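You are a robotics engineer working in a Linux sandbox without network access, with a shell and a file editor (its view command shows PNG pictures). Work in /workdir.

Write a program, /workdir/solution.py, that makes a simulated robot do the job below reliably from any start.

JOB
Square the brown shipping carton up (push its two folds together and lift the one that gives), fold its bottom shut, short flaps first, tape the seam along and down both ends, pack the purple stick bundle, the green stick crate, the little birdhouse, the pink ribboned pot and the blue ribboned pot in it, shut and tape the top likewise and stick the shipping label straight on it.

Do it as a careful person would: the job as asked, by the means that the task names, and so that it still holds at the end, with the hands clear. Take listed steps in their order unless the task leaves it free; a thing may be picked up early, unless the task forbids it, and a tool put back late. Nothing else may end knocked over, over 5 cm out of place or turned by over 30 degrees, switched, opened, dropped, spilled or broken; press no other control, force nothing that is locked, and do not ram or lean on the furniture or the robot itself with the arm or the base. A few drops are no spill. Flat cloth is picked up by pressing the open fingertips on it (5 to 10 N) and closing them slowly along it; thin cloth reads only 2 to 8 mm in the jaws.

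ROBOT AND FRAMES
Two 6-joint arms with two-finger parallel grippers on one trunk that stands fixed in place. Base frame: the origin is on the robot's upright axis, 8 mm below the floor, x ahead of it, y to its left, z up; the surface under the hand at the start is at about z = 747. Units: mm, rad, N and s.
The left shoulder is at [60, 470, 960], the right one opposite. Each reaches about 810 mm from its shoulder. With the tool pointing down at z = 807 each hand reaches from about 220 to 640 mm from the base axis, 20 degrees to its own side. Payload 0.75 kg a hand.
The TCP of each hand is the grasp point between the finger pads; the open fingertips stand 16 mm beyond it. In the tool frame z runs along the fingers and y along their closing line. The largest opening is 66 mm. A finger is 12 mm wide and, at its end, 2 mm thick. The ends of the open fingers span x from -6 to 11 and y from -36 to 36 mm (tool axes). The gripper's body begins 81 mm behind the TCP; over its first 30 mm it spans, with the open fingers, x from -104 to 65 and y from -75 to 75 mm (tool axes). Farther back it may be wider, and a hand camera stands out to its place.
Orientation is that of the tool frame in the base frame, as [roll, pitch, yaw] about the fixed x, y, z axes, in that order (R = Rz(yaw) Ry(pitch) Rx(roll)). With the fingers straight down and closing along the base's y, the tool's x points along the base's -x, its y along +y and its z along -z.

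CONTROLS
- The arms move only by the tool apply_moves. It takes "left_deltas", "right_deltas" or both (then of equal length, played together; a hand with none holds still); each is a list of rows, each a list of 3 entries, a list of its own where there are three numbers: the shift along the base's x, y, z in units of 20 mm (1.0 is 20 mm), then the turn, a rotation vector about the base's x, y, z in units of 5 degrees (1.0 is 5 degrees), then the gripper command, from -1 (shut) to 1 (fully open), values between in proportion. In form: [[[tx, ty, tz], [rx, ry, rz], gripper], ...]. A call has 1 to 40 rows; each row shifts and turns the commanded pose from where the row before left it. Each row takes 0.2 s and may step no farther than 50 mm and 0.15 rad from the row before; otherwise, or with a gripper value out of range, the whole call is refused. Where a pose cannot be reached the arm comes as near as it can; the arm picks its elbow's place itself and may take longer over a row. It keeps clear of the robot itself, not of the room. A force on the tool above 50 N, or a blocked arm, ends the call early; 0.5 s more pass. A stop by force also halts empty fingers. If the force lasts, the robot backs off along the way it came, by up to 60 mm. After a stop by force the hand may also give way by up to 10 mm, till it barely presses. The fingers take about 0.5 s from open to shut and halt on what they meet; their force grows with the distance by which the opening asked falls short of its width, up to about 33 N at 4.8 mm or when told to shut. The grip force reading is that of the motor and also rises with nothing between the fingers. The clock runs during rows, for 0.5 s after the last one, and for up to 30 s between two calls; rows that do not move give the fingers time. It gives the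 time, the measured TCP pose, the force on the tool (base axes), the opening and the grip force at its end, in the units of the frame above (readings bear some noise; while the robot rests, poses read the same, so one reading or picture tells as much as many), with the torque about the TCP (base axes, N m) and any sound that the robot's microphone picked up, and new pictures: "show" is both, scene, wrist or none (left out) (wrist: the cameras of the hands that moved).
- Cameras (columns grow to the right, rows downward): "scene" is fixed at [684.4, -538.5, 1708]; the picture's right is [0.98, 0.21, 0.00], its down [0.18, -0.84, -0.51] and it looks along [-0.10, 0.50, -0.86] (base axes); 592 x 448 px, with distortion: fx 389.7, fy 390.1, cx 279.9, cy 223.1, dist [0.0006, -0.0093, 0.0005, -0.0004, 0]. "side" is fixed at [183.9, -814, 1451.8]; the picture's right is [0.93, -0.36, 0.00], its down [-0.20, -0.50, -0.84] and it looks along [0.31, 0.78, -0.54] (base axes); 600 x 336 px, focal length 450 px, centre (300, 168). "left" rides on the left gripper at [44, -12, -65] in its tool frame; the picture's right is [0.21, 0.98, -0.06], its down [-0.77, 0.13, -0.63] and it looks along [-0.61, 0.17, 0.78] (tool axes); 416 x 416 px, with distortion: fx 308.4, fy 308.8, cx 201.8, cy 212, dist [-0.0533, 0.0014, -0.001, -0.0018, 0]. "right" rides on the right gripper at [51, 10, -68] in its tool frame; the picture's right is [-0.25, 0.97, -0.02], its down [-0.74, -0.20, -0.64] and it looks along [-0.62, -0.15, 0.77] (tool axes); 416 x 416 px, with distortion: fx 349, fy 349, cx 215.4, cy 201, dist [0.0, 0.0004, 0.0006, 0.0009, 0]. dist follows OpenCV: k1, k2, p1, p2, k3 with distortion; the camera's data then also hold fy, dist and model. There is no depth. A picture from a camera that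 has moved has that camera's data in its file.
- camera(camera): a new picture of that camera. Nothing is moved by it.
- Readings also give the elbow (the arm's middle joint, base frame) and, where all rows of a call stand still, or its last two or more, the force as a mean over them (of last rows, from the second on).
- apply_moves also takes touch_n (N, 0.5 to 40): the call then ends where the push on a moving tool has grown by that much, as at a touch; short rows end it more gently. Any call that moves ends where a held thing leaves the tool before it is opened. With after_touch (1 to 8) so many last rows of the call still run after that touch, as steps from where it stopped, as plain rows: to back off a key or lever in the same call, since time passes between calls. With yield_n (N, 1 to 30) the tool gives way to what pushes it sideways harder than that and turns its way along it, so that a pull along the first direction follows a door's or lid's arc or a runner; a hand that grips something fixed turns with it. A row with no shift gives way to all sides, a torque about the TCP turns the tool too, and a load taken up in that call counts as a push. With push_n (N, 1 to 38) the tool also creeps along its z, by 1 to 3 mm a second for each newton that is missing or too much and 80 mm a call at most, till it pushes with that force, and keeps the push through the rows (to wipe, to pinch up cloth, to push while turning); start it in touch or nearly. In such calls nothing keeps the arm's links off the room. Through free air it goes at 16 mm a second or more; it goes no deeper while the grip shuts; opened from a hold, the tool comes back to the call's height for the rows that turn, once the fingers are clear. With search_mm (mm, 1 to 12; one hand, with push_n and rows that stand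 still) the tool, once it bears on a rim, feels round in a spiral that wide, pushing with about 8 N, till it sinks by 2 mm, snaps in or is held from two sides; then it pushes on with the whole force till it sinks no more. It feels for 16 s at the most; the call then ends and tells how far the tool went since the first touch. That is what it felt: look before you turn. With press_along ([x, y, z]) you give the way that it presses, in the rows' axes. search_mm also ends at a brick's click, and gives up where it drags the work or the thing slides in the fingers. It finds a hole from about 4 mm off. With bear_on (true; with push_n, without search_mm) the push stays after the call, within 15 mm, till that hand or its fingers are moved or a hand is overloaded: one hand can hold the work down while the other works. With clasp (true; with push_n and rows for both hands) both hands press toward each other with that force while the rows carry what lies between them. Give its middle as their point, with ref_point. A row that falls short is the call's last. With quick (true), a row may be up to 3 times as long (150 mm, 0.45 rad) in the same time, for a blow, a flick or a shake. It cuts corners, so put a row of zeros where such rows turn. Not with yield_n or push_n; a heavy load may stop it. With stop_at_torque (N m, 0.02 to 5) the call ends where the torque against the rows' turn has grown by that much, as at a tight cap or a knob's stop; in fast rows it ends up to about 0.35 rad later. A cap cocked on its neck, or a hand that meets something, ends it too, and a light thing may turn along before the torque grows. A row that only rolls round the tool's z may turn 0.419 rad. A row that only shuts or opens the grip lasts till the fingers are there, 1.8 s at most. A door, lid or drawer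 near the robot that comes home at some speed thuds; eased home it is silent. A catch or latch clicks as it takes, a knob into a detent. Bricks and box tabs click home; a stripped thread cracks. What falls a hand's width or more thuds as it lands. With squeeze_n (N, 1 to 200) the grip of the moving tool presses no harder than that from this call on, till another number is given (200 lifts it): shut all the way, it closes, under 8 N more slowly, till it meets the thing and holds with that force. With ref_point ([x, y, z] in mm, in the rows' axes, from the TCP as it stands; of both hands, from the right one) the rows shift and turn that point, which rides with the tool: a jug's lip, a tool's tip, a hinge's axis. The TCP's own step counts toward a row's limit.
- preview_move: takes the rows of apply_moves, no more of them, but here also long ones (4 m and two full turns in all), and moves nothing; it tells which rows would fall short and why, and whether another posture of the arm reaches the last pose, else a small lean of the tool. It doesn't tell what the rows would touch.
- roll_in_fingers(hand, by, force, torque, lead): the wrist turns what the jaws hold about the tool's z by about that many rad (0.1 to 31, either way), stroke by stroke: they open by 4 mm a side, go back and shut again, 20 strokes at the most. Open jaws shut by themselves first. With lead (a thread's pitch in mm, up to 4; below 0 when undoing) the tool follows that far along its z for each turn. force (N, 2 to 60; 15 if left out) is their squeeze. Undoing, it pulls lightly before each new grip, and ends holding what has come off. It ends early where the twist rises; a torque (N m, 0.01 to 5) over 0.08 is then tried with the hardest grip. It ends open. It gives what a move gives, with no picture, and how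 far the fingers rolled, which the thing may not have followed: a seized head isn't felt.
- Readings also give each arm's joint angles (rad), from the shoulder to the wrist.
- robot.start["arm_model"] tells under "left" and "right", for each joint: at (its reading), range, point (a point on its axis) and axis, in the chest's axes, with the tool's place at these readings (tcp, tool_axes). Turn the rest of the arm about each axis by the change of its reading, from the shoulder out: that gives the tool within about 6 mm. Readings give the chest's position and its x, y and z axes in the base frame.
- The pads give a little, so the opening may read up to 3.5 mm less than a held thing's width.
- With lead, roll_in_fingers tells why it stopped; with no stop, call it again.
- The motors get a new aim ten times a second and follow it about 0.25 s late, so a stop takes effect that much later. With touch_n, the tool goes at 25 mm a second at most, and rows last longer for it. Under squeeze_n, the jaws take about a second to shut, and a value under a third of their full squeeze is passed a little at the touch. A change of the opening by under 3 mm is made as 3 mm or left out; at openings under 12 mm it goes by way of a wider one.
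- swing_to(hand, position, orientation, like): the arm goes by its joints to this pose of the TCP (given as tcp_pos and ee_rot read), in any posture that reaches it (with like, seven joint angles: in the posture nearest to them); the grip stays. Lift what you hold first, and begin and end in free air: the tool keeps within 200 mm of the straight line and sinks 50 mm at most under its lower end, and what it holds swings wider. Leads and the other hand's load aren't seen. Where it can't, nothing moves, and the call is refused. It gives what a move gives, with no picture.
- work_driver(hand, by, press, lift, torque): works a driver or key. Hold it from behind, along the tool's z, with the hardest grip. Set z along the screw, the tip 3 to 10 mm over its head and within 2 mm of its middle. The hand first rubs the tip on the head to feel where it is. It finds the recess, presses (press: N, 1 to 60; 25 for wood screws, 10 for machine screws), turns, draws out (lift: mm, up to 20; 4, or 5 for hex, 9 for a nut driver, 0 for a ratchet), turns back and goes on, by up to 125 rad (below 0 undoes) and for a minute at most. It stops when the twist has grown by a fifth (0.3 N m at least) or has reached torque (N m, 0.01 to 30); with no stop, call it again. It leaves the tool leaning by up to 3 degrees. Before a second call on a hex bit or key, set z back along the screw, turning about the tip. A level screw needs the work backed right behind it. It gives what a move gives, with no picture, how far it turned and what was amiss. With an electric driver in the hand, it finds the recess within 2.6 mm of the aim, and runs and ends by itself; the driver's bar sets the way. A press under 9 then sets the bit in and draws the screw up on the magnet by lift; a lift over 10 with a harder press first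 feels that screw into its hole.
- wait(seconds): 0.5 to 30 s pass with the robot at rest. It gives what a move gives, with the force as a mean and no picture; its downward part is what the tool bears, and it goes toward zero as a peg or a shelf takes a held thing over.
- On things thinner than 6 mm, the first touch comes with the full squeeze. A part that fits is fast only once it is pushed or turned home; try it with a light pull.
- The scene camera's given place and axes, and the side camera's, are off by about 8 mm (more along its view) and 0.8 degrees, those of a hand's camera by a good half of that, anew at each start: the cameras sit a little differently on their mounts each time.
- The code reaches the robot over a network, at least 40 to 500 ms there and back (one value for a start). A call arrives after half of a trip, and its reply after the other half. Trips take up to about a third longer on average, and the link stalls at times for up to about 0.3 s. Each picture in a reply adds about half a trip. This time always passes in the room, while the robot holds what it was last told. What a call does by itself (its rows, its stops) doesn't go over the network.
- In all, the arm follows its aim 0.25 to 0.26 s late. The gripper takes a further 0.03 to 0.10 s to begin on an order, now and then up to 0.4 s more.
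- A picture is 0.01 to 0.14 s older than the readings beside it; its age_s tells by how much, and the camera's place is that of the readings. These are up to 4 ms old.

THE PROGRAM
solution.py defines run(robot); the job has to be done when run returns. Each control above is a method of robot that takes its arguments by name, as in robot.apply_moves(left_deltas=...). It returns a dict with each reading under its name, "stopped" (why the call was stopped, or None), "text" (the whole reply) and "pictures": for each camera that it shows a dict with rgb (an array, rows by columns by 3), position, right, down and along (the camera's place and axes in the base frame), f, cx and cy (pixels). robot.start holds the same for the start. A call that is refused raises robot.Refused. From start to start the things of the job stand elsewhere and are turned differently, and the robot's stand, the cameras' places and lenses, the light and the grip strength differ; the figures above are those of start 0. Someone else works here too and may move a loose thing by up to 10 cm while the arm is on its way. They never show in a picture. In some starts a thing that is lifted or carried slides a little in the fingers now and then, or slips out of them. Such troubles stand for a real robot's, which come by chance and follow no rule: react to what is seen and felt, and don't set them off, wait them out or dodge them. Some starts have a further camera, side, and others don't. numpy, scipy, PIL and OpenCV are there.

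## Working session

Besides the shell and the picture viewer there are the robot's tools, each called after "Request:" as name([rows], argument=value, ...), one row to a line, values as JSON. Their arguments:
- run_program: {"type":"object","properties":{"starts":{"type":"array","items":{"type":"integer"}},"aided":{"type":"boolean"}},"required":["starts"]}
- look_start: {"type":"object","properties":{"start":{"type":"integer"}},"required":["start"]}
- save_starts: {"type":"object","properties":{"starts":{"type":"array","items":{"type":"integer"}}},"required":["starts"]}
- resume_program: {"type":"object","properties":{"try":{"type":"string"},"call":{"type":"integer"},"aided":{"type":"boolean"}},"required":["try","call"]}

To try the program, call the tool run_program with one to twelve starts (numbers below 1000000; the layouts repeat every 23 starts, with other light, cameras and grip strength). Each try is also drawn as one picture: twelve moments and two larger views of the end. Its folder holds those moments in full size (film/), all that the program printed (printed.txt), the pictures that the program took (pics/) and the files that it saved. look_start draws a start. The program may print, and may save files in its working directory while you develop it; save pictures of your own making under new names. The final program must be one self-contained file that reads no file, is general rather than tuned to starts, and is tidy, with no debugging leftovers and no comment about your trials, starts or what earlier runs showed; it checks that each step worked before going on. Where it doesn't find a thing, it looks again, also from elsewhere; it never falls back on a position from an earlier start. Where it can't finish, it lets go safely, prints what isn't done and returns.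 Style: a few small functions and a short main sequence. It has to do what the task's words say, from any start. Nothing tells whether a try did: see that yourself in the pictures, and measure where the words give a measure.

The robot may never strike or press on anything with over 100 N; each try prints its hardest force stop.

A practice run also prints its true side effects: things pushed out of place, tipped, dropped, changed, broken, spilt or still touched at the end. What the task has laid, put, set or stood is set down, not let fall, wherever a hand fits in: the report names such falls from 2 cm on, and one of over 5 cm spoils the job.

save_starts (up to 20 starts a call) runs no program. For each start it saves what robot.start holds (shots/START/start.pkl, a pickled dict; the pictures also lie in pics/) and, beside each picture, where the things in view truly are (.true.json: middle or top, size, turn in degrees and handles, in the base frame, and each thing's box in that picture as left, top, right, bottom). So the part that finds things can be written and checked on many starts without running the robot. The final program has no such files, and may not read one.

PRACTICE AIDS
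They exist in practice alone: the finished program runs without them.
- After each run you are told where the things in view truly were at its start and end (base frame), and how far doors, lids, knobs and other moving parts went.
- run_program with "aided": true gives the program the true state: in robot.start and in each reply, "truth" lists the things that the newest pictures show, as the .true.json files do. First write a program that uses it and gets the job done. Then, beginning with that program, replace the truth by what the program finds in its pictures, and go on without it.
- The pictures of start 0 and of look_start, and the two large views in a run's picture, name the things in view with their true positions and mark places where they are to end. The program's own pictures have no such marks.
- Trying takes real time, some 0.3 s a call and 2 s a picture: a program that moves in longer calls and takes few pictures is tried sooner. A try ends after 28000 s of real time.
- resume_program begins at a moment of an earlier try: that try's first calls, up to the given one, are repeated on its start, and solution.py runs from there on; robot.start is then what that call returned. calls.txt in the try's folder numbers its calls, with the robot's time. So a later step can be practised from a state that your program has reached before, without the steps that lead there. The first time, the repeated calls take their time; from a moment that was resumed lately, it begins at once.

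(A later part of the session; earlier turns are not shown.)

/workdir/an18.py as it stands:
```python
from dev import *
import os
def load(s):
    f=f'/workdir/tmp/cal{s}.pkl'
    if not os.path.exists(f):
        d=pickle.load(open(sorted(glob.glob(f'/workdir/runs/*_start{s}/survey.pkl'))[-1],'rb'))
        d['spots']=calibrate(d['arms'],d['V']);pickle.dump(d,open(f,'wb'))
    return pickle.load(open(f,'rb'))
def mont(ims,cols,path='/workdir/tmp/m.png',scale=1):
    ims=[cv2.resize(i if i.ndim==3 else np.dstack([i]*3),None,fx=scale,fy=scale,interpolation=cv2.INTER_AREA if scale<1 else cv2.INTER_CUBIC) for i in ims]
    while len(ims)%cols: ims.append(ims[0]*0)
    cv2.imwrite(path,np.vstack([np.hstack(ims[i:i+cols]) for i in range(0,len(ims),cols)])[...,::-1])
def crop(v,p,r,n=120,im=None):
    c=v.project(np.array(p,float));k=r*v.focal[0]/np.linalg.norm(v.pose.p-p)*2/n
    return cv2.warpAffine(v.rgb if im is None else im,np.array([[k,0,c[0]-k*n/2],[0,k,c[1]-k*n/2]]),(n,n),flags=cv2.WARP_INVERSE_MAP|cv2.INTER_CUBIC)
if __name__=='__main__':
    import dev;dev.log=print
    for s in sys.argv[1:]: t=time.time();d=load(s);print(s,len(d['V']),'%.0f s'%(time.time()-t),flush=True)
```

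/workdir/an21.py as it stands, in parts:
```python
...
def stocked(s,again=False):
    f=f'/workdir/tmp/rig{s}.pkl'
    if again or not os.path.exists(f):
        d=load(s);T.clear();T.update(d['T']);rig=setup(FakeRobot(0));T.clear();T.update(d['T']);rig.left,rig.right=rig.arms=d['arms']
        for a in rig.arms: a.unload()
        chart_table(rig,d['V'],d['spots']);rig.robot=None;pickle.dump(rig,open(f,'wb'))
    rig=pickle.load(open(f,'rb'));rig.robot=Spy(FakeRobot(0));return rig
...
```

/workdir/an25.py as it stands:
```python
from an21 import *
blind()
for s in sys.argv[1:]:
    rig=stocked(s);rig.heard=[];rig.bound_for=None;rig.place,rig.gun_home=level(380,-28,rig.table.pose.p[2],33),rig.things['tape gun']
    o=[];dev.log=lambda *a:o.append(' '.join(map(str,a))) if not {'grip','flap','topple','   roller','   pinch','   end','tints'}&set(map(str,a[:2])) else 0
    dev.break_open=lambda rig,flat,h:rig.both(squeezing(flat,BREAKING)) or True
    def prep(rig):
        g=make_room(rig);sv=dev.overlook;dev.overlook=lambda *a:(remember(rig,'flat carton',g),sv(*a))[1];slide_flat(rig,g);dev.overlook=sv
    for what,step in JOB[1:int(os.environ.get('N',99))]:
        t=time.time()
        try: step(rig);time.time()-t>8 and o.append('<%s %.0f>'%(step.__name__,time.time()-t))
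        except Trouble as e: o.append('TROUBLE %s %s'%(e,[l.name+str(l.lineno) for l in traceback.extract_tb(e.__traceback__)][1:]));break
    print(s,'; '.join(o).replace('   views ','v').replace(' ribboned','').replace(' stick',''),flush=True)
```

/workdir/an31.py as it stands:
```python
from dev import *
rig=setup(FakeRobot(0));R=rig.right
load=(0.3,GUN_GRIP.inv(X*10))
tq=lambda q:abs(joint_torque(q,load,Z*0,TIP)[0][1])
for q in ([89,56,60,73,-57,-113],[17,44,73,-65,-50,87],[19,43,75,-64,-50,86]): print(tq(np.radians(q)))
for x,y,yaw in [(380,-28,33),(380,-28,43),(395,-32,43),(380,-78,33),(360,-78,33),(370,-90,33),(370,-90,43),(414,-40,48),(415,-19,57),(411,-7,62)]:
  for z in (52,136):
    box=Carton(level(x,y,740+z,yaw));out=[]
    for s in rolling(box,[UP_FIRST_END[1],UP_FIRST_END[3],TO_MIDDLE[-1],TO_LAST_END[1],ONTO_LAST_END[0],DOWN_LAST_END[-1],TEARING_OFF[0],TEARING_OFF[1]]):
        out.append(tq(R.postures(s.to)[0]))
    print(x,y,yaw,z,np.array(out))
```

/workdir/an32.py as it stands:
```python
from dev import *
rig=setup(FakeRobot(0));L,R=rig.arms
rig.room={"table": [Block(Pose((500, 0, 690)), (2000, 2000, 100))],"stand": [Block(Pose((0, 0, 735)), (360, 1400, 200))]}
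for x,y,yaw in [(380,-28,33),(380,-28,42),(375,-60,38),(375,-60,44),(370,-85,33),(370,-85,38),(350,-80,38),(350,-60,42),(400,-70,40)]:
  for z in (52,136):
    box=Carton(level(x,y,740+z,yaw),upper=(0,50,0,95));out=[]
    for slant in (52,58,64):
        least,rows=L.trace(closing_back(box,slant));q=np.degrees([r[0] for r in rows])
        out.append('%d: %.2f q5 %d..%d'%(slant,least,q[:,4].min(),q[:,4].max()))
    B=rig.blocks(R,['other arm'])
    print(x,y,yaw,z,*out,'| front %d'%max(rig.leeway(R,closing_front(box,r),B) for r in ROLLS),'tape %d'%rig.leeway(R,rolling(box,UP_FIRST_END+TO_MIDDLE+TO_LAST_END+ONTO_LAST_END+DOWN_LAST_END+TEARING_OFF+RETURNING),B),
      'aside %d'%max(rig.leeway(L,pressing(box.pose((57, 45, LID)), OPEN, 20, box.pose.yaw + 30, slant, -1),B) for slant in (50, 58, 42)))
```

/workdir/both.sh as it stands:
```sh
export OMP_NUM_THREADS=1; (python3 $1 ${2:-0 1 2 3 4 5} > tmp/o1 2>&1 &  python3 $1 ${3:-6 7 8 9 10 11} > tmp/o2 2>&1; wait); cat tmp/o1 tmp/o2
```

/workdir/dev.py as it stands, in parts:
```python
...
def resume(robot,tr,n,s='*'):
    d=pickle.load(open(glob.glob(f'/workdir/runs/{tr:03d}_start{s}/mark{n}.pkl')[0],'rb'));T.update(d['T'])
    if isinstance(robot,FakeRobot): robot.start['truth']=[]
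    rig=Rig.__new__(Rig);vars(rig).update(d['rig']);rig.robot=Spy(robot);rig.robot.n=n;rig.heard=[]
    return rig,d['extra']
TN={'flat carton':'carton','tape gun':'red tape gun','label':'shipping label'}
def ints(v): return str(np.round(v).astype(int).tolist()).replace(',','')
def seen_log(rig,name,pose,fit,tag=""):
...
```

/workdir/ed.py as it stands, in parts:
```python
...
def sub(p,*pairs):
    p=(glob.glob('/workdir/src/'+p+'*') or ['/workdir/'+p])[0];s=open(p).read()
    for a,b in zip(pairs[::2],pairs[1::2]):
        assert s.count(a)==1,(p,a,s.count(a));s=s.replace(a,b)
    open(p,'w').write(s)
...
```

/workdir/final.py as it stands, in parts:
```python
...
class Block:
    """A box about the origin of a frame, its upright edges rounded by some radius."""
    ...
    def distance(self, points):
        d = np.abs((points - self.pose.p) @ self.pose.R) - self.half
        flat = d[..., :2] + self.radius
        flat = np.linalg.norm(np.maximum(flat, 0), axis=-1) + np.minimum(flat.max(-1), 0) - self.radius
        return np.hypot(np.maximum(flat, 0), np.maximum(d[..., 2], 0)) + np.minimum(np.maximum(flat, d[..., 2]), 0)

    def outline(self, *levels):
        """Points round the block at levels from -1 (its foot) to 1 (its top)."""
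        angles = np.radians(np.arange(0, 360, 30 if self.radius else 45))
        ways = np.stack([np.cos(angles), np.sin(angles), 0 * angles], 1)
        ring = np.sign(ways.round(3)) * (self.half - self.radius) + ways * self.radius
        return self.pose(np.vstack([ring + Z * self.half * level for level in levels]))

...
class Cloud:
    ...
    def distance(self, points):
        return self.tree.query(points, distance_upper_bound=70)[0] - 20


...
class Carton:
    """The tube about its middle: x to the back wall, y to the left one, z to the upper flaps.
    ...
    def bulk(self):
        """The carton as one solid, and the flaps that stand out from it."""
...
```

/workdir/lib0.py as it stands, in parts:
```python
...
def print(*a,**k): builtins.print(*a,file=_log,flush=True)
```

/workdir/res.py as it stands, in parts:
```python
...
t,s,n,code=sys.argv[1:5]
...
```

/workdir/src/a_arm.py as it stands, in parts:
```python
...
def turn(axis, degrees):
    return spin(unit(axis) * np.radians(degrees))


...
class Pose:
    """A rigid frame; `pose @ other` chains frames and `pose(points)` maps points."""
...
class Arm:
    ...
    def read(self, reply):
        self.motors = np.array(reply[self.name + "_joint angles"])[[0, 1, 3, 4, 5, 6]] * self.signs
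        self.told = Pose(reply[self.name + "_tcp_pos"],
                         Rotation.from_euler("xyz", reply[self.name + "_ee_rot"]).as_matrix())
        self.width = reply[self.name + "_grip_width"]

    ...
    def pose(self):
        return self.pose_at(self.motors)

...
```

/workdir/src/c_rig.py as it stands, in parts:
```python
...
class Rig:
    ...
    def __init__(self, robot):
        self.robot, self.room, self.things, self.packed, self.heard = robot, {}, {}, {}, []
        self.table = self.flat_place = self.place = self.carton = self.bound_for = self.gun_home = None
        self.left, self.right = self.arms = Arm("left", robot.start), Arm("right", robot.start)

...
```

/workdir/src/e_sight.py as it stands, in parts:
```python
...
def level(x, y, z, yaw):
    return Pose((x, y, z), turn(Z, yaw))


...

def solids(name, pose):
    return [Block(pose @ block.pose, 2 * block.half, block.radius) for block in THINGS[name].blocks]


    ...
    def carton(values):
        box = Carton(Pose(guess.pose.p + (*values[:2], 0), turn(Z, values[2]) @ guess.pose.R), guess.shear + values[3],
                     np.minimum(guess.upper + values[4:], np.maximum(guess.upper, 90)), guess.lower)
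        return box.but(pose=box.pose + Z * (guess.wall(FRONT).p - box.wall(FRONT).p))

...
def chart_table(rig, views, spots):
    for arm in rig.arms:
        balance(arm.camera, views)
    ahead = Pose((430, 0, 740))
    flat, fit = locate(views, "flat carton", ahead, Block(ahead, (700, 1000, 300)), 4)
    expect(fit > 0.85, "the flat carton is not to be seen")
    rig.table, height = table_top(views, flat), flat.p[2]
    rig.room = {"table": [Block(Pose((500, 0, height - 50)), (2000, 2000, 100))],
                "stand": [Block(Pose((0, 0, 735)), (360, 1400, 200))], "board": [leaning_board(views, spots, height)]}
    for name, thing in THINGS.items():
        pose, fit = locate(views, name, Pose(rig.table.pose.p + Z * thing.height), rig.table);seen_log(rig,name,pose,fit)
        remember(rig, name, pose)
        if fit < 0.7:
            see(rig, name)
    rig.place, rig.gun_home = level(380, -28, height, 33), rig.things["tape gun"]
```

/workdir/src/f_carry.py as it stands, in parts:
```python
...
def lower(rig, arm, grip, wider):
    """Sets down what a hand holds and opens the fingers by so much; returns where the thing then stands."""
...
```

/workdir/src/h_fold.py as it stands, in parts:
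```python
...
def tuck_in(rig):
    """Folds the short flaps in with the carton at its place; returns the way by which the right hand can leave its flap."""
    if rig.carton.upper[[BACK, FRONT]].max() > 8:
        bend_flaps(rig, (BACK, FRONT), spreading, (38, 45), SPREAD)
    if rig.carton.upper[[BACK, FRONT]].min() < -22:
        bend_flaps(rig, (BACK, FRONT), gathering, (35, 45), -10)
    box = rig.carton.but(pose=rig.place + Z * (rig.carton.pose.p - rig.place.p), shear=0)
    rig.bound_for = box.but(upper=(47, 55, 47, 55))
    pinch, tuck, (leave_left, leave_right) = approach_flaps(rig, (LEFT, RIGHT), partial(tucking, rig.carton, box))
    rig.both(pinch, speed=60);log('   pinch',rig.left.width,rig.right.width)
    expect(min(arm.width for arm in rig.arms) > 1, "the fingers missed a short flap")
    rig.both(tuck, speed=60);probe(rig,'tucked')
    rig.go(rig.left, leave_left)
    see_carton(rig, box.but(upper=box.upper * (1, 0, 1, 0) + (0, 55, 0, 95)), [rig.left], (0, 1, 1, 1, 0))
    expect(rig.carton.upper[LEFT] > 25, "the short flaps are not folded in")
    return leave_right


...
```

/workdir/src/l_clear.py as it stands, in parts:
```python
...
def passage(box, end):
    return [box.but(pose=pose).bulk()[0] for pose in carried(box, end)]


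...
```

```bash
cd /workdir && cat > an34.py <<'E'
from an21 import *
for s in range(23):
    try: rig=stocked(str(s))
    except Exception as e: print(s,e);continue
    t=rig.table;c=t.outline(0)
    out=[]
    for x,y,yaw in [(380,-28,33),(365,-65,43),(370,-62,44)]:
        b=Carton(level(x,y,t.pose.p[2],yaw)).bulk()[0].outline(0);b[:,2]=t.pose.p[2]
        out.append(int(-t.distance(b).max()))
    print(s,ints(c.min(0)[:2]),ints(c.max(0)[:2]),round(t.pose.yaw)%90,out,'gun',ints(rig.things['tape gun'].p[:2]),round(rig.things['tape gun'].yaw),'label',ints(rig.things['label'].p[:2]),round(rig.things['label'].yaw))
E
python3 an34.py; sed -i 's/for x,y,yaw in \[.*\]:/for x,y,yaw in [(380,-28,33),(365,-65,43),(370,-62,44),(360,-62,42),(370,-62,52),(390,-62,56)]:/' an31.py an32.py; python3 an31.py; python3 an32.py
```

```text
0 [250 -530] [895 400] 0 [-11, -33, -29] gun [432 -357] 55 label [658 -389] 11
1 [220 -592] [973 396] 85 [-29, -46, -42] gun [402 -386] 15 label [638 -420] -4
2 [152 -399] [909 569] 4 [48, 21, 25] gun [436 -189] 89 label [712 -204] -12
3 [188 -477] [939 490] 4 [19, -8, -3] gun [439 -306] -13 label [657 -301] 8
4 [215 -601] [966 371] 85 [-21, -39, -34] gun [426 -380] 7 label [638 -390] -5
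5 [265 -450] [895 465] 0 [-26, -48, -44] gun [439 -315] -30 label [676 -319] 2
6 [172 -691] [944 293] 85 [9, -7, -3] gun [389 -519] -18 label [657 -458] -16
7 [243 -461] [914 471] 1 [-13, -37, -32] gun [480 -296] -7 label [721 -283] 1
8 [195 -560] [895 360] 0 [43, 21, 25] gun [470 -362] -8 label [682 -392] 1
9 [246 -605] [939 347] 3 [-21, -46, -42] gun [462 -440] -18 label [710 -434] -8
10 [237 -491] [954 470] 4 [-24, -50, -46] gun [466 -330] -21 label [688 -328] -3
11 [255 -393] [911 532] 1 [-24, -48, -43] gun [435 -253] 49 label [675 -254] 2
12 [228 -631] [942 322] 87 [-22, -41, -36] gun [428 -463] 43 label [662 -420] 3
13 [199 -453] [983 533] 6 [-7, -36, -32] gun [454 -267] 4 label [718 -277] 44
14 [172 -518] [945 462] 85 [19, 3, 8] gun [382 -354] 6 label [607 -389] -9
15 [196 -400] [982 592] 6 [-10, -39, -35] gun [454 -237] 2 label [679 -222] 6
16 [208 -551] [954 406] 86 [-4, -22, -18] gun [424 -357] 12 label [718 -366] 7
17 [252 -514] [940 441] 87 [-38, -58, -53] gun [422 -336] 11 label [660 -362] -30
18 [99 -543] [896 445] 84 [86, 70, 74] gun [366 -332] -49 label [584 -336] -19
19 [225 -510] [895 415] 0 [13, -8, -4] gun [426 -344] 0 label [672 -331] -9
20 [186 -427] [959 552] 6 [6, -21, -17] gun [426 -252] 37 label [662 -257] 6
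21 [235 -615] [965 353] 86 [-42, -60, -55] gun [422 -422] 53 label [643 -461] -5
22 [229 -515] [930 425] 88 [-10, -30, -25] gun [421 -336] 17 label [662 -294] -28
10.744992895936823
10.243714201299829
10.14730556440779
380 -28 33 52 [ 7.   6.9  7.   9.6 10.7 10.6 10.6  9.7]
380 -28 33 136 [ 6.5  6.3  6.6  9.4 10.5 10.4 10.4  9.5]
365 -65 43 52 [7.6 7.3 6.1 8.  9.1 9.1 9.  8.1]
365 -65 43 136 [7.1 6.7 5.7 7.7 8.8 8.8 8.7 7.8]
370 -62 44 52 [7.8 7.4 6.2 8.  9.  9.  9.  8.1]
370 -62 44 136 [7.3 7.  5.8 7.7 8.8 8.7 8.7 7.8]
360 -62 42 52 [7.4 7.1 6.1 8.2 9.2 9.2 9.1 8.2]
360 -62 42 136 [6.9 6.6 5.7 7.9 8.9 8.9 8.9 7.9]
370 -62 52 52 [8.5 8.1 6.3 7.4 8.3 8.4 8.3 7.4]
370 -62 52 136 [8.2 7.7 5.8 7.  7.9 8.  7.9 7. ]
390 -62 56 52 [9.3 8.8 6.6 7.1 7.9 8.  7.9 7.1]
390 -62 56 136 [9.  8.5 6.2 6.7 7.5 7.6 7.5 6.7]
380 -28 33 52 52: 0.13 q5 -48..-5 58: 0.29 q5 -51..-13 64: 0.29 q5 -55..-20 | front 29 tape 15 aside 29
380 -28 33 136 52: -1.14 q5 -40..-3 58: 0.12 q5 -40..-5 64: 0.28 q5 -42..-9 | front 29 tape 29 aside 29
365 -65 43 52 52: 0.21 q5 7..55 58: 0.29 q5 -55..-9 64: 0.29 q5 -57..-18 | front 29 tape 15 aside 29
365 -65 43 136 52: 0.21 q5 7..53 58: 0.24 q5 8..51 64: 0.27 q5 -51..-8 | front 29 tape 29 aside 29
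370 -62 44 52 52: 0.23 q5 7..55 58: 0.29 q5 -56..-10 64: 0.29 q5 -58..-18 | front 29 tape 15 aside 29
370 -62 44 136 52: 0.24 q5 7..53 58: 0.27 q5 8..51 64: 0.28 q5 -51..-9 | front 29 tape 29 aside 29
360 -62 42 52 52: 0.16 q5 6..55 58: 0.29 q5 -55..-9 64: 0.30 q5 -58..-18 | front 29 tape 15 aside 29
360 -62 42 136 52: 0.17 q5 6..52 58: 0.20 q5 6..50 64: 0.21 q5 -50..-7 | front 29 tape 29 aside 29
370 -62 52 52 52: 0.29 q5 18..62 58: 0.29 q5 -61..-21 64: 0.29 q5 -62..-26 | front 29 tape 15 aside 29
370 -62 52 136 52: 0.29 q5 19..62 58: 0.29 q5 21..60 64: 0.29 q5 23..58 | front 29 tape 28 aside 29
390 -62 56 52 52: 0.29 q5 21..64 58: 0.28 q5 -63..-24 64: 0.29 q5 -63..-29 | front 29 tape 15 aside 29
390 -62 56 136 52: 0.29 q5 22..65 58: 0.29 q5 24..62 64: 0.29 q5 26..60 | front 29 tape 28 aside 29
```

```bash
cd /workdir && sed -i 's/for x,y,yaw in \[.*\]:/for x,y,yaw in [(372,-55,41),(372,-55,38),(372,-55,44),(372,-48,40),(397,-50,54),(402,-35,69)]:/' an31.py an32.py; python3 an31.py; python3 an32.py; cat src/g_square.py
```

```text
10.744992895936823
10.243714201299829
10.14730556440779
372 -55 41 52 [7.5 7.3 6.4 8.4 9.4 9.4 9.4 8.5]
372 -55 41 136 [7.1 6.7 5.9 8.1 9.2 9.2 9.1 8.2]
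372 -55 38 52 [7.2 7.  6.4 8.7 9.7 9.7 9.6 8.7]
372 -55 38 136 [6.7 6.5 6.  8.4 9.5 9.4 9.4 8.5]
372 -55 44 52 [7.8 7.5 6.4 8.2 9.2 9.2 9.1 8.2]
372 -55 44 136 [7.4 7.  5.9 7.9 8.9 8.9 8.8 7.9]
372 -48 40 52 [7.5 7.2 6.5 8.6 9.7 9.6 9.6 8.7]
372 -48 40 136 [7.  6.7 6.1 8.4 9.4 9.4 9.3 8.4]
397 -50 54 52 [9.3 8.8 6.8 7.6 8.4 8.4 8.3 7.5]
397 -50 54 136 [9.  8.5 6.4 7.2 8.  8.1 8.  7.2]
402 -35 69 52 [10.8 10.3  7.4  6.7  7.2  7.4  7.3  6.6]
402 -35 69 136 [10.7 10.1  7.1  6.3  6.8  6.9  6.8  6.2]
372 -55 41 52 52: 0.02 q5 2..53 58: 0.20 q5 -54..-6 64: 0.30 q5 -57..-17 | front 29 tape 15 aside 29
372 -55 41 136 52: 0.03 q5 2..50 58: 0.05 q5 3..48 64: 0.04 q5 -48..-3 | front 29 tape 29 aside 29
372 -55 38 52 52: -0.07 q5 -51..-1 58: 0.16 q5 -52..-6 64: 0.30 q5 -55..-16 | front 29 tape 15 aside 29
372 -55 38 136 52: -0.10 q5 1..46 58: -0.06 q5 -45..-1 64: -0.05 q5 -46..-1 | front 29 tape 29 aside 29
372 -55 44 52 52: 0.20 q5 7..55 58: 0.29 q5 -56..-9 64: 0.30 q5 -58..-18 | front 29 tape 15 aside 29
372 -55 44 136 52: 0.21 q5 7..53 58: 0.24 q5 7..51 64: 0.26 q5 -51..-8 | front 29 tape 29 aside 29
372 -48 40 52 52: -0.08 q5 0..52 58: 0.18 q5 -54..-6 64: 0.30 q5 -57..-17 | front 29 tape 15 aside 29
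372 -48 40 136 52: -0.06 q5 1..49 58: -0.04 q5 1..47 64: -0.06 q5 -48..-1 | front 29 tape 29 aside 29
397 -50 54 52 52: 0.29 q5 17..61 58: 0.29 q5 -60..-20 64: 0.29 q5 -61..-25 | front 29 tape 15 aside 29
397 -50 54 136 52: 0.29 q5 18..62 58: 0.29 q5 19..59 64: 0.29 q5 21..57 | front 29 tape 28 aside 29
402 -35 69 52 52: 0.29 q5 34..74 58: 0.29 q5 37..72 64: 0.29 q5 -71..-42 | front 29 tape 15 aside 29
402 -35 69 136 52: 0.29 q5 37..77 58: 0.29 q5 39..74 64: 0.29 q5 42..72 | front 29 tape 28 aside 29


# ---------------------------------------------------------------- squaring and turning the carton

NAIL = vec(8, 0, 16)
# By how many degrees the carton is opened and tipped and the left hand leans, and the hands' push.
BREAKING = [(5, 0, 17, 12), (8, 0, 17, 18), (15, 0, 17, 16), (27, 0, 17, 12)]
SQUARING = [(40, 0, 17, 10), (60, 1, 18, 8), (75, 6, 24, 7), (90, 14, 30, 7), (107, 25, 36, 7), (128, 37, 44, 8),
            (107, 23, 38, 5), (92, 12, 33, 3), (80, 6, 28, 1), (68, 3, 22, 0)]


def squeezing(flat, rows, gap=0, lifts=(0, 0)):
    """The ways of both hands, each with the edges of its fingertips on one of the carton's two folds."""
    def steps(opened, tipped, lean, force):
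        foot = vec(0, -120 - 115 * (1 - np.cos(np.radians(min(opened, 75)))), CARD)
        folds = foot + turn(X, tipped) @ Y * 240, foot - turn(X, tipped - opened) @ Y * 170
        return [Step(flat @ placed(NAIL, fold + vec(0, side * gap, lift), turn(X, -side * tilt) @ turn(Z, 90 * side) @ DOWN),
                     16, flat.R @ unit(folds[1] - folds[0]) * force * side)
                for side, fold, tilt, lift in zip((1, -1), folds, (lean, 8), lifts)]

    return list(zip(*(steps(*row) for row in rows)))


def beside_folds(flat, force, gap, lifts):
    return squeezing(flat, [(2, 0, 17, force)], gap, lifts)


def squaring(flat):
    return list(zip(beside_folds(flat, 0, 9, (100, 100)), beside_folds(flat, 0, 9, (0, 0)), squeezing(flat, SQUARING)))


def break_open(rig, flat, height):
    """Pushes the folds together and lifts the right one; tells whether the carton gave.

    It gives only if the fingertips bear on the creases themselves, so their heights are taken from the table."""
    def nails():
        return np.array([flat.inv(arm.pose(NAIL)) for arm in rig.arms])

    rig.both(beside_folds(flat, 0, 9, (12, 6)), speed=90)
    rig.settle(*rig.arms)
    rig.both([Step(step.to, None, -3 * Z) for step, in beside_folds(flat, 0, 9, (-4, -12))], speed=25)
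    wanted = nails()[:, 2] + (0.3, height)
    lifts = wanted - (CARD, CARD + 6)
    for gain in (1, 0.8, 0.6, 0.5, 0.5, 0.5, 0.5, 0):
        rig.both(beside_folds(flat, 0, 9, lifts), speed=25)
        rig.both(beside_folds(flat, 3, 0, lifts), speed=25)
        miss = nails()[:, 2] - wanted
        if np.abs(miss).max() < 0.9:
            break
        lifts -= gain * miss
    rig.both(beside_folds(flat, 8, 0, lifts))
    span = np.linalg.norm(np.diff(nails(), axis=0));log(rig.robot.n,'wanted',wanted,'miss',miss,gain,'span %.0f'%span)
    if span > 398:
        for row in BREAKING:
            rig.both(squeezing(flat, [row], 0, lifts), speed=30);log('  F',*[round(np.linalg.norm(rig.robot.last[a.name+'_contact_force'])) for a in rig.arms])
        log('  span %.0f'%np.linalg.norm(np.diff(nails(), axis=0)))
        if 6 < span - np.linalg.norm(np.diff(nails(), axis=0)) < 24:
            return True
    rig.both(beside_folds(flat, 4, 0, lifts), speed=50)
    for lift in (5, 100):
        rig.both(beside_folds(flat, 0, 12, (lift, lift)))
    return False


def opened(flat):
    """The tube that a flat carton springs back to once it has been squared."""
    return Carton(flat @ Pose((0, -112, 81), turn(Y, -90)), 24)


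def square_up(rig):
    if rig.carton:
        return
    for height in (7.2, 8, 6.4, 7.2, 9, 5.5):
        slide_flat(rig, rig.flat_place)
        approach(rig, "flat carton", lambda pose: dict(zip(rig.arms, squaring(pose))))
        flat = rig.things["flat carton"]
        if break_open(rig, flat, height):
            break
        see(rig, "flat carton", [snap(rig, arm) for arm in rig.arms])
    else:
        raise Trouble("neither fold of the carton gives")
    rig.both(squeezing(flat, SQUARING), speed=60, rate=25)
    for gap, lifts in ((12, (10, 10)), (30, (110, 60))):
        rig.both(squeezing(flat, SQUARING[-1:], gap, lifts))
    del rig.room["flat carton"], rig.things["flat carton"]
    rig.bound_for = opened(flat)
    see_carton(rig, opened(flat), rig.arms, (1, 0, 0, 0, 0))
    park(rig, rig.right)


def carried(box, end):
    """Poses of the carton from one rest to another, clear of the table in between."""
    def lowest(pose):
        return box.but(pose=pose).bulk()[0].outline(-1, 1)[:, 2].min()

    poses = [box.pose.toward(end, part) for part in np.linspace(0, 1, 7)]
    return [pose + Z * (lowest(end) + 22 - lowest(pose)) for pose in poses] + [end + -Z * 2]


def upending(box, place, slant, along, roll):
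    """The way of a hand that takes the lying carton by its uppermost flap, stands it at a place and leaves."""
    grip = box.pose.inv @ box.flap(BACK, -8) @ placed(TIP, vec(0, along, 52), turn(X, slant) @ axes(-Z, y=X * roll))
    before, after = (pose @ grip @ Pose(-Z * 60) for pose in (box.pose, place))
    return [[Step(before, 50), box.pose @ grip, SHUTTING], [pose @ grip for pose in carried(box, place)],
            [None, 50, 50, 50, after]]


def carry_carton(rig, arm, way, end):
    expect(arm.width > 1, "the fingers missed the carton's flap")
    arm.held, rig.bound_for = "carton", end
    rig.go(arm, way, speed=70, rate=25)
    arm.held, rig.carton, rig.room["carton"] = None, end, end.bulk()


def stand_up(rig, leaving=()):
    """Stands the lying carton at its place; the right hand, if it holds it, leaves by this way."""
    left, right = rig.arms
    box = rig.carton
    if box.pose.R[2, 2] > 0.5:
        return
    place = rig.place + Z * (LID if box.lower.any() else FLAP_END)
    take, carry, leave = way = rig.choose(left, (upending(box, place, *style) for style in product((-15, -30, 0, -45), (60, 30), ROLLS)),
                                          ["carton"], 10)
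    reach_carton(rig, {left: way})
    rig.go(left, take, speed=60);log(rig.robot.n,'flap',left.width)
    rig.go(right, leaving, speed=50)
    park(rig, right)
    carry_carton(rig, left, carry, box.but(pose=place, shear=box.shear / 2))
    rig.go(left, leave, speed=70)
    see_carton(rig, rig.carton, rig.arms, (box.shear != 0, 1, 1, 1, 1))


def toppling(box, place, pitch):
    """The way of a hand that takes the upturned carton by the end of a flap it stands on, lays it down and leaves."""
    grip = placed(TIP, vec(-HALF_WIDTH, -91, 24 - FLAP_END), turn(X, -pitch) @ axes(Y, y=-X))
    return [[Step(box.pose @ (grip + vec(0, -55, 110)), 30), box.pose @ (grip + -Y * 50)],
            [Step(box.pose @ grip, None, box.pose.R @ Y * 3), SHUTTING, box.pose @ grip],
            [pose @ grip for pose in carried(box, place)],
            [Step(place @ (grip + -X * 6), 16), None, None, place @ (grip + vec(-6, -65, 15))]]


def lying_down(place):
    """The carton on its side, open toward the robot, and its pose there as seen from its other end."""
    pose = Pose(place.p + (20, 15, HALF_WIDTH + CARD / 2), turn(Y, -90))
    return Carton(pose, lower=SHUT), pose @ Pose(R=turn(Y, 180))


def lay_down(rig):
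    """Lays the upturned carton on its side with the right hand; returns the way by which that hand can leave it."""
    left, right = rig.arms
    box, (lying, toppled) = rig.carton, lying_down(rig.place)
    bear, lift = rig.choose(left, (pressing(box.pose((-60, 30, LID)), 30, 22, box.pose.yaw + 90, *style)
                                   for style in product((30, 15), ROLLS)), ["carton", "other arm"])
    near, take, lay, leave = rig.choose(right, (toppling(box, toppled, pitch) for pitch in (32, 38, 26)),
                                        ["carton", "table", "other arm"], 10)
    reach_carton(rig, {right: [near, take, lay, leave], left: [bear, lift]})
    rig.go(left, bear, speed=60)
    rig.go(right, near)
    rig.settle(right)
    braced(rig, right, take, speed=35);log(rig.robot.n,'topple',right.width)
    rig.go(left, lift)
    park(rig, left)
    carry_carton(rig, right, lay, lying)
    return leave


def turn_over(rig):
    stand_up(rig, () if rig.carton.lower.any() else lay_down(rig))
```

```bash
cd /workdir && cat src/l_clear.py src/j_pack.py; grep -n "rig.place" src/*.py | cut -c1-60
```

```text
# ---------------------------------------------------------------- making room

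SQUARING_SPOTS = grid((430, 450, 465), range(-40, 121, 20), (-12, -6, 0))


def swept(rig, ways, blocks=()):
    """The points low over the table that hands on these ways and these blocks take up."""
    points = np.vstack([step.to(hand_points(30)) for step in steps_of(ways) if step.to] + [block.filling() for block in blocks])
    return points[points[:, 2] < rig.place.p[2] + 80]


def passage(box, end):
    return [box.but(pose=pose).bulk()[0] for pose in carried(box, end)]


def squaring_space(rig, flat):
    return swept(rig, squaring(flat), solids("flat carton", flat) + passage(opened(flat), rig.place + Z * FLAP_END))


def turning_space(rig):
    upturned, (lying, toppled) = Carton(rig.place + Z * FLAP_END, upper=SHUT), lying_down(rig.place)
    return swept(rig, toppling(upturned, toppled, 32), passage(upturned, toppled) + passage(lying, rig.place + Z * LID))


def roomy(rig, arm, name, grip):
    return rig.leeway(arm, reaching(name, grip), rig.blocks(arm, (name, "other arm"))) > -2


def handy(rig, name, pose, doubt=0):
    """Tells whether a thing could be fetched from a pose in its turn; for a good, with the open carton at its place."""
    if name not in GOODS:
        return all(roomy(rig, rig.right, name, pose @ GUN_GRIP @ Pose(R=turn(Z, skew))) for skew in (-doubt - 4, doubt + 4))
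    before = list(GOODS)[:list(GOODS).index(name) + 1]
    blocks = rig.blocks(rig.left, ("flat carton", "other arm", *before)) + Carton(rig.place + Z * LID, 0, [SPREAD - 12] * 4, SHUT).bulk()
    return any(access(rig, arm, name, pose, tilt, blocks) > doubt / 2 - 1 for tilt, arm in product(TILTS[:5], rig.arms))


def in_the_way(rig, space):
    return [name for name in (*GOODS, "tape gun") if clearance(space, rig.room[name]) < 12]


def free_spots(rig, name, near, space):
    """Poses for a thing on the table, the nearest first, clear of a space and of all other things."""
    others = rig.blocks(rig.left, (name, "table", "other arm"))
    shifts = 70 * np.sinh(np.linspace(-2.45, 2.45, 41))
    for *shift, arc in sorted(grid(shifts, shifts, shifts[8:33:2]), key=np.linalg.norm):
        pose = level(*near.p + (*shift, 0), near.yaw + 0.6 * arc)
        blocks = solids(name, pose)
        if (rig.table.distance(blocks[0].outline(0)).max() < -10
                and clearance(np.vstack([block.filling() for block in blocks]), others) > (22 if name in GOODS else 8)
                and clearance(space, blocks) > 20 and handy(rig, name, pose, 6)):
            yield pose


def put_back(rig, arm, near, space):
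    """Sets down what a hand holds at the nearest free spot to a pose."""
    for spot in free_spots(rig, arm.held, near, space):
        if roomy(rig, arm, arm.held, spot @ arm.hold):
            log('back',ints((spot.p-near.p)[:2]),round((spot@near.inv).yaw))
            return set_down(rig, arm, spot)
    raise Trouble(f"the {arm.held} finds no room on the table")


def put_aside(rig, name, space):
    """Moves a thing to the nearest free spot; tells whether a hand could do that."""
    grips = [(arm, hold) for skew, tilt, arm in product(SKEWS, TILTS, rig.arms)
             for hold in holds(name, tilt, skew) if roomy(rig, arm, name, rig.things[name] @ hold)]
    for spot in free_spots(rig, name, rig.things[name], space) if grips else ():
        for arm in rig.arms:
            fitting = [hold for hand, hold in grips if hand is arm and roomy(rig, arm, name, spot @ hold)]
            if fitting:
                log('aside',name,arm.name,ints(rig.things[name].p[:2]),'to',ints(spot.p[:2]),round(spot.yaw-rig.things[name].yaw))
                pick_up(rig, arm, name, fitting)
                hoist(rig, arm)
                set_down(rig, arm, spot)
                park(rig, arm)
                return True
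    return False


def make_room(rig):
    """Moves aside what is in the way or hard to fetch, having chosen where the carton is to be squared."""
    def bother(flat):
        moves = sum(1 if name in GOODS else 2.5 for name in in_the_way(rig, squaring_space(rig, flat)))
        return 150 * moves + apart(flat, rig.things["flat carton"])

    flat = rig.flat_place = min((level(x, y, rig.place.p[2], yaw) for x, y, yaw in SQUARING_SPOTS), key=bother);log('flat to',ints(flat.p),round(flat.yaw))
    gun_path = Block(rig.place @ Pose((0, -50, 60)), (60, 480, 40))
    space = np.vstack([squaring_space(rig, flat), turning_space(rig), gun_path.filling()])
    if "tape gun" in in_the_way(rig, squaring_space(rig, flat)) or not handy(rig, "tape gun", rig.things["tape gun"]):
        expect(put_aside(rig, "tape gun", squaring_space(rig, flat)), "the tape gun is in the way")
    for _ in range(9):
        awkward = [name for name in GOODS if name in in_the_way(rig, space) or not handy(rig, name, rig.things[name])]
        if not awkward:
            return
        if not any(put_aside(rig, name, space) for name in awkward):
            space = np.vstack([space, Block(rig.things[awkward[0]], (130, 130, 60)).filling()]);log('stuck',awkward)
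    raise Trouble("the table is too crowded")


def drawing(rig, arm, spot, start, goal):
    """The way of a hand that bears on a spot of the carton and draws it from one pose to another."""
    def way(slant, roll):
        bear, lift = pressing(start(spot), 50, 7, 120 * arm.side, slant, roll)
        return [bear, [carried_along(bear[-1], motion) for motion in motions], carried_along(lift, motions[-1])]

    motions = [start.toward(goal, part) @ start.inv for part in (0.5, 1)]
    return rig.choose(arm, (way(*style) for style in product((0, 15, 30), ROLLS)), ("flat carton", "carton", "table", "other arm"))


def slide_flat(rig, goal):
    def plan(flat):
        return {arm: drawing(rig, arm, (30, 130 * arm.side - 85, 2 * CARD), flat, goal) for arm in rig.arms}

    for _ in range(4):
        if apart(rig.things["flat carton"], goal) < 12:
            return
        rig.move(approach(rig, "flat carton", plan), speed=50)
        remember(rig, "flat carton", goal)
        see(rig, "flat carton", [view for arm in rig.arms for view in overlook(rig, arm, goal((0, 100 * arm.side - 85, 0)))])
    raise Trouble("the flat carton does not slide")


# ---------------------------------------------------------------- packing

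Berth = namedtuple("Berth", "arm tilt pose room points")
FLOOR = -RIM + CARD / 2


def berths(rig, box, name, gone):
    """Where in the carton a good could be set down, by which arm and with which tilt of the hand."""
    block, found = THINGS[name].blocks[0], []
    spots = grid(np.linspace(-48, 48, 9), np.linspace(-84, 84, 15), (FLOOR,))
    lining = box.but(pose=Pose()).lining()
    for arm, tilt in product(rig.arms, TILTS):
        leeway = access(rig, arm, name, rig.things[name], tilt, rig.blocks(arm, (name, "other arm", *gone))) + 7
        grip = holding(name, tilt)
        shape = np.vstack([block.outline(-0.5), grip(hand_points(2 * block.half[1] + 12))])
        lowest = shape[np.argsort(shape[:, 2])[:70]]
        for R in [turn(Z, yaw) for yaw in range(0, 360, 15)] if leeway > 2 else ():
            wrists = box.pose(spots + R @ grip(-Z * HAND)) + Z * 100 - arm.mount
            room = np.minimum((REACH - np.linalg.norm(wrists, axis=1)) * 0.7, leeway)
            room = np.minimum(room, clearance(spots[:, None] + shape @ R.T, lining))
            found += [Berth(arm, tilt, Pose(spots[k], R), room[k], spots[k] + lowest @ R.T)
                      for k in np.flatnonzero(room > 2)]
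    return found


def arranged(options, placed_last, gap, chance):
    """A berth for each good in turn such that all keep this gap, or None."""
    left = {}
    for name, spots in options.items():
        room = clearance(np.array([spot.points for spot in spots]), placed_last) if placed_last else [gap] * len(spots)
        left[name] = [spot for spot, space in zip(spots, room) if min(space, spot.room) >= gap]
        if not left[name]:
            return None
    if not left:
        return {}
    name = next(iter(left))
    spots = left.pop(name)
    for k in chance.permutation(len(spots))[:3 + len(left)]:
        rest = arranged(left, solids(name, spots[k].pose), gap, chance)
        if rest is not None:
            return {name: spots[k], **rest}
    return None


def stowage(rig, box):
    """The roomiest berths for the goods on the table, beside those that are packed."""
    names = [name for name in GOODS if name not in rig.packed]
    options = {name: berths(rig, box, name, names[:k]) for k, name in enumerate(names)}
    packed = [block for item in rig.packed.items() for block in solids(*item)]
    for gap in np.arange(12, 1, -0.5) if all(options.values()) else ():
        plan = arranged(options, packed, gap, np.random.default_rng(int(2 * gap)))
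        if plan is not None:
            log('stowage',gap,*[f'{b.arm.name[0]}{b.tilt}{ints([*b.pose.p[:2],b.pose.yaw])}' for b in plan.values()])
            return plan
    raise Trouble("the goods find no room in the carton")


def stow(rig, name, berth):
    arm = berth.arm
    pick_up(rig, arm, name, holds(name, berth.tilt))
    hoist(rig, arm)
    down = rig.carton.pose @ berth.pose @ holding(name, berth.tilt)
    above = down + Z * 185 + 40 * unit((arm.mount - down.p) * (X + Y))
    rig.travel({arm: [above, down + Z * 100, down]})
    rig.go(arm, down + Z * 100)
    rig.settle(arm)
    rig.go(arm, down + Z * 15, speed=80)
    rig.packed[name] = rig.carton.pose.inv @ lower(rig, arm, down, 12)
    rig.go(arm, down + Z * 100, above, speed=80);stowed_log(rig,arm,name)


def spread_flaps(rig):
    """Bends the flaps outward, out of the hands' way."""
    for sides, slants in (((LEFT, RIGHT), SLANTS), ((BACK, FRONT), (38, 45))):
        if rig.carton.upper[list(sides)].max() > SPREAD + 15:
            bend_flaps(rig, sides, spreading, slants, SPREAD)


def pack(rig):
    spread_flaps(rig)
    for name in GOODS:
        if name not in rig.packed:
            see(rig, name)
    for name, berth in stowage(rig, rig.carton).items():
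        park(rig, rig.other(berth.arm))
        stow(rig, name, berth)
        see_carton(rig, rig.carton, rig.arms)
src/e_sight.py:275:    rig.place, rig.gun_home = level(380, 
src/g_square.py:121:    place = rig.place + Z * (LID if box.
src/g_square.py:151:    box, (lying, toppled) = rig.carton, 
src/h_fold.py:110:    box = rig.carton.but(pose=rig.place + 
src/l_clear.py:11:    return points[points[:, 2] < rig.place
src/l_clear.py:19:    return swept(rig, squaring(flat), soli
src/l_clear.py:23:    upturned, (lying, toppled) = Carton(ri
src/l_clear.py:24:    return swept(rig, toppling(upturned, t
src/l_clear.py:36:    blocks = rig.blocks(rig.left, ("flat c
src/l_clear.py:89:    flat = rig.flat_place = min((level(x, 
src/l_clear.py:90:    gun_path = Block(rig.place @ Pose((0, 
```

```bash
cd /workdir && cat ed.py && sed -i 's/for x,y,yaw in \[.*\]:/for x,y,yaw in [(380,-40,48),(380,-45,46),(395,-35,58)]:/' an31.py an32.py; python3 an31.py; python3 an32.py
python3 - <<'E'
from ed import *
sub('c_','self.table = self.flat_place = self.place = self.carton = self.bound_for = self.gun_home = None','self.table = self.flat_place = self.places = self.carton = self.bound_for = self.gun_home = None')
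sub('e_','''    rig.place, rig.gun_home = level(380, -28, height, 33), rig.things["tape gun"]''','''    rig.places = Places(level(380, -28, height + FLAP_END, 33), Pose((400, -13, height + HALF_WIDTH + CARD / 2), turn(Y, -90)),
                        level(380, -42, height + LID, 47))
    rig.gun_home = rig.things["tape gun"]''',
'''def solids(name, pose):''','''# Where the carton is worked on; there the arms have the reach and the strength for it.
Places = namedtuple("Places", "upturned lying upright")


def solids(name, pose):''')
sub('g_','place = rig.place + Z * (LID if box.lower.any() else FLAP_END)','place = place_for(rig, box)',
'''def stand_up(rig, leaving=()):''','''def place_for(rig, box):
    return rig.places.upright if box.lower.any() else rig.places.upturned


def stand_up(rig, leaving=()):''',
'''def lying_down(place):
    """The carton on its side, open toward the robot, and its pose there as seen from its other end."""
    pose = Pose(place.p + (20, 15, HALF_WIDTH + CARD / 2), turn(Y, -90))
    return Carton(pose, lower=SHUT), pose @ Pose(R=turn(Y, 180))''','''def lying_down(rig):
    """The carton on its side, open toward the robot, and its pose there as seen from its other end."""
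    return Carton(rig.places.lying, lower=SHUT), rig.places.lying @ Pose(R=turn(Y, 180))''','lying_down(rig.place)','lying_down(rig)')
sub('h_','pose=rig.place + Z * (rig.carton.pose.p - rig.place.p)','pose=place_for(rig, rig.carton)')
sub('l_','points[:, 2] < rig.place.p[2] + 80','points[:, 2] < rig.table.pose.p[2] + 80','rig.place + Z * FLAP_END))','rig.places.upturned))',
'Carton(rig.place + Z * FLAP_END, upper=SHUT), lying_down(rig.place)','Carton(rig.places.upturned, upper=SHUT), lying_down(rig)','passage(lying, rig.place + Z * LID)','passage(lying, rig.places.upright)',
'Carton(rig.place + Z * LID, 0','Carton(rig.places.upright, 0','level(x, y, rig.place.p[2], yaw)','level(x, y, rig.table.pose.p[2], yaw)','Block(rig.place @ Pose((0, -50, 60))','Block(rig.places.upright @ Pose((0, -50, 8))')
E
sed -i "s/rig.place,rig.gun_home=level(380,-28,rig.table.pose.p\[2\],33),rig.things\['tape gun'\]/height=rig.table.pose.p[2];exec(re.search(r'rig.places = .*\\\\n.*',open('\/workdir\/src\/e_sight.py').read())[0]);rig.gun_home=rig.things['tape gun']/" an25.py; head -5 an25.py; grep -n "rig.place\b" src/*.py
(sh both.sh an25.py "0 1 2 3 4 5 6 7 8 9 10 11" "12 13 14 15 16 17 18 19 20 21 22" > tmp/dry.txt 2>&1 &) ; cat res.py; cat whole.py; D=runs/098_start40 sh show.sh | head -40
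```

```text
import glob
def sub(p,*pairs):
    p=(glob.glob('/workdir/src/'+p+'*') or ['/workdir/'+p])[0];s=open(p).read()
    for a,b in zip(pairs[::2],pairs[1::2]):
        assert s.count(a)==1,(p,a,s.count(a));s=s.replace(a,b)
    open(p,'w').write(s)
def put(p,name,text):
    """replaces a top-level def"""
    import re
    p=(glob.glob('/workdir/src/'+p+'*') or ['/workdir/'+p])[0];s=open(p).read()
    m=re.search(r'^def '+name+r'\(.*?(?=\n+\S|\n*\Z)',s,re.S|re.M);assert m,name
    s=s[:m.start()]+text.strip('\n')+s[m.end():] if text else s[:m.start()].rstrip('\n')+s[m.end():]
    open(p,'w').write(s)
10.744992895936823
10.243714201299829
10.14730556440779
380 -40 48 52 [8.4 8.1 6.7 8.2 9.1 9.1 9.  8.2]
380 -40 48 136 [8.  7.7 6.3 7.8 8.8 8.8 8.7 7.9]
380 -45 46 52 [8.2 7.9 6.6 8.2 9.2 9.2 9.1 8.2]
380 -45 46 136 [7.8 7.4 6.2 7.9 8.9 8.9 8.8 8. ]
395 -35 58 52 [9.7 9.3 7.1 7.5 8.3 8.3 8.2 7.5]
395 -35 58 136 [9.4 9.  6.7 7.1 7.9 8.  7.8 7.1]
380 -40 48 52 52: 0.29 q5 10..58 58: 0.29 q5 -58..-13 64: 0.29 q5 -60..-21 | front 29 tape 15 aside 29
380 -40 48 136 52: 0.30 q5 10..56 58: 0.29 q5 12..54 64: 0.28 q5 13..54 | front 29 tape 28 aside 29
380 -45 46 52 52: 0.24 q5 -56..-8 58: 0.29 q5 -57..-11 64: 0.29 q5 -59..-19 | front 29 tape 15 aside 29
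380 -45 46 136 52: 0.26 q5 8..54 58: 0.29 q5 9..52 64: 0.28 q5 -52..-10 | front 29 tape 29 aside 29
395 -35 58 52 52: 0.29 q5 21..64 58: 0.29 q5 -64..-25 64: 0.29 q5 -64..-30 | front 29 tape 15 aside 29
395 -35 58 136 52: 0.29 q5 22..66 58: 0.29 q5 25..63 64: 0.29 q5 27..61 | front 29 tape 28 aside 29
from an21 import *
blind()
for s in sys.argv[1:]:
    rig=stocked(s);rig.heard=[];rig.bound_for=None;height=rig.table.pose.p[2];exec(re.search(r'rig.places = .*\n.*',open('/workdir/src/e_sight.py').read())[0]);rig.gun_home=rig.things['tape gun']
    o=[];dev.log=lambda *a:o.append(' '.join(map(str,a))) if not {'grip','flap','topple','   roller','   pinch','   end','tints'}&set(map(str,a[:2])) else 0
"""res.py TRY START MARK 'code' : writes a solution.py that resumes"""
import sys
t,s,n,code=sys.argv[1:5]
open('/workdir/solution.py','w').write(f'''import sys; sys.path.insert(0,'/workdir')
from dev import *
import dev
KEEP.clear();PROBE[:]=[]
@halting
def run(robot):
    rig=resume(robot,{t},{n},{s})[0]
'''+''.join('    '+l+'\n' for l in code.split('\n')))
import sys; sys.path.insert(0,'/workdir')
from dev import *
KEEP.clear();HALT.clear();PROBE[:]=[]
@halting
def run(robot):
    job(setup(robot))
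GRIP -37 -8 0 200
142 saw tape gun [419 -335 765] 11 0.94 err [0 1]
146 grip tape gun right 21.7
T the right arm cannot reach [ 387 -362 777]
GRIP -37 -8 0 24 ~ thud
159 saw tape gun [439 -333 765] -27 0.00 err [-156 106]
163 saw+ tape gun [584 -257 765] 115 0.00 err [-10 182]
163 saw+ tape gun [584 -257 765] 115 0.00 err [-10 182]
163 saw+ tape gun [584 -257 765] 115 0.00 err [-10 182]
T the tape gun is not to be seen
GRIP -33 -11 10 24
T the right arm has no room for its work
GRIP -29 -12 20 24
T the right arm has no room for its work
```

```bash
cd /workdir && pkill -f an25.py; python3 - <<'E'
from ed import *
sub('e_','level(380, -42, height + LID, 47)','level(378, -48, height + LID, 44)')
sub('dev.py',"rig.robot.n=n;rig.heard=[]\n","rig.robot.n=n;rig.heard=[]\n    if rig.table and not hasattr(rig,'places'): height=rig.table.pose.p[2];exec(re.search(r'rig.places = .*\\n.*',open('/workdir/src/e_sight.py').read())[0])\n")
E
(sh both.sh an25.py "0 1 2 3 4 5 6 7 8 9 10 11" "12 13 14 15 16 17 18 19 20 21 22" > tmp/dry.txt 2>&1 &) ; grep -n "mark" runs/094_start40/log.txt | head; ls -d runs/09[4-9]* runs/1*
python3 res.py 94 40 138 "dev.HALT.clear()
log(rig.carton.upper,rig.right.held)
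take_gun(rig)
rig.travel({rig.right: rolling(rig.carton, UP_FIRST_END[:1])});gun_in_hand(rig)
put_back(rig,rig.right,rig.gun_home,turning_space(rig));park(rig,rig.right)
job(rig,4,5)"
```

```text
10:== mark 138 0 finding the things 274s clock 336
16:== mark 164 1 making room 42s clock 403
28:== mark 236 2 squaring the carton 87s clock 552
33:== mark 260 3 standing it up 36s clock 614
51:== mark 363 trouble
62:== mark 416 trouble
73:== mark 468 trouble
82:== mark 500 trouble
84:== mark 506 trouble
98:== mark 602 trouble
runs/094_start25
runs/094_start35
runs/094_start36
runs/094_start37
runs/094_start38
runs/094_start39
runs/094_start40
runs/094_start41
runs/094_start42
runs/094_start43
runs/094_start44
runs/094_start45
runs/095_start40
runs/096_start45
runs/097_start36
runs/098_start40
runs/099_start40
runs/100_start40
runs/101_start40
```

```bash
cd /workdir && python3 res.py 94 40 138 "dev.HALT.clear();MOST[0]=1
job(rig,1,5)"
```

```text
(no output)
```

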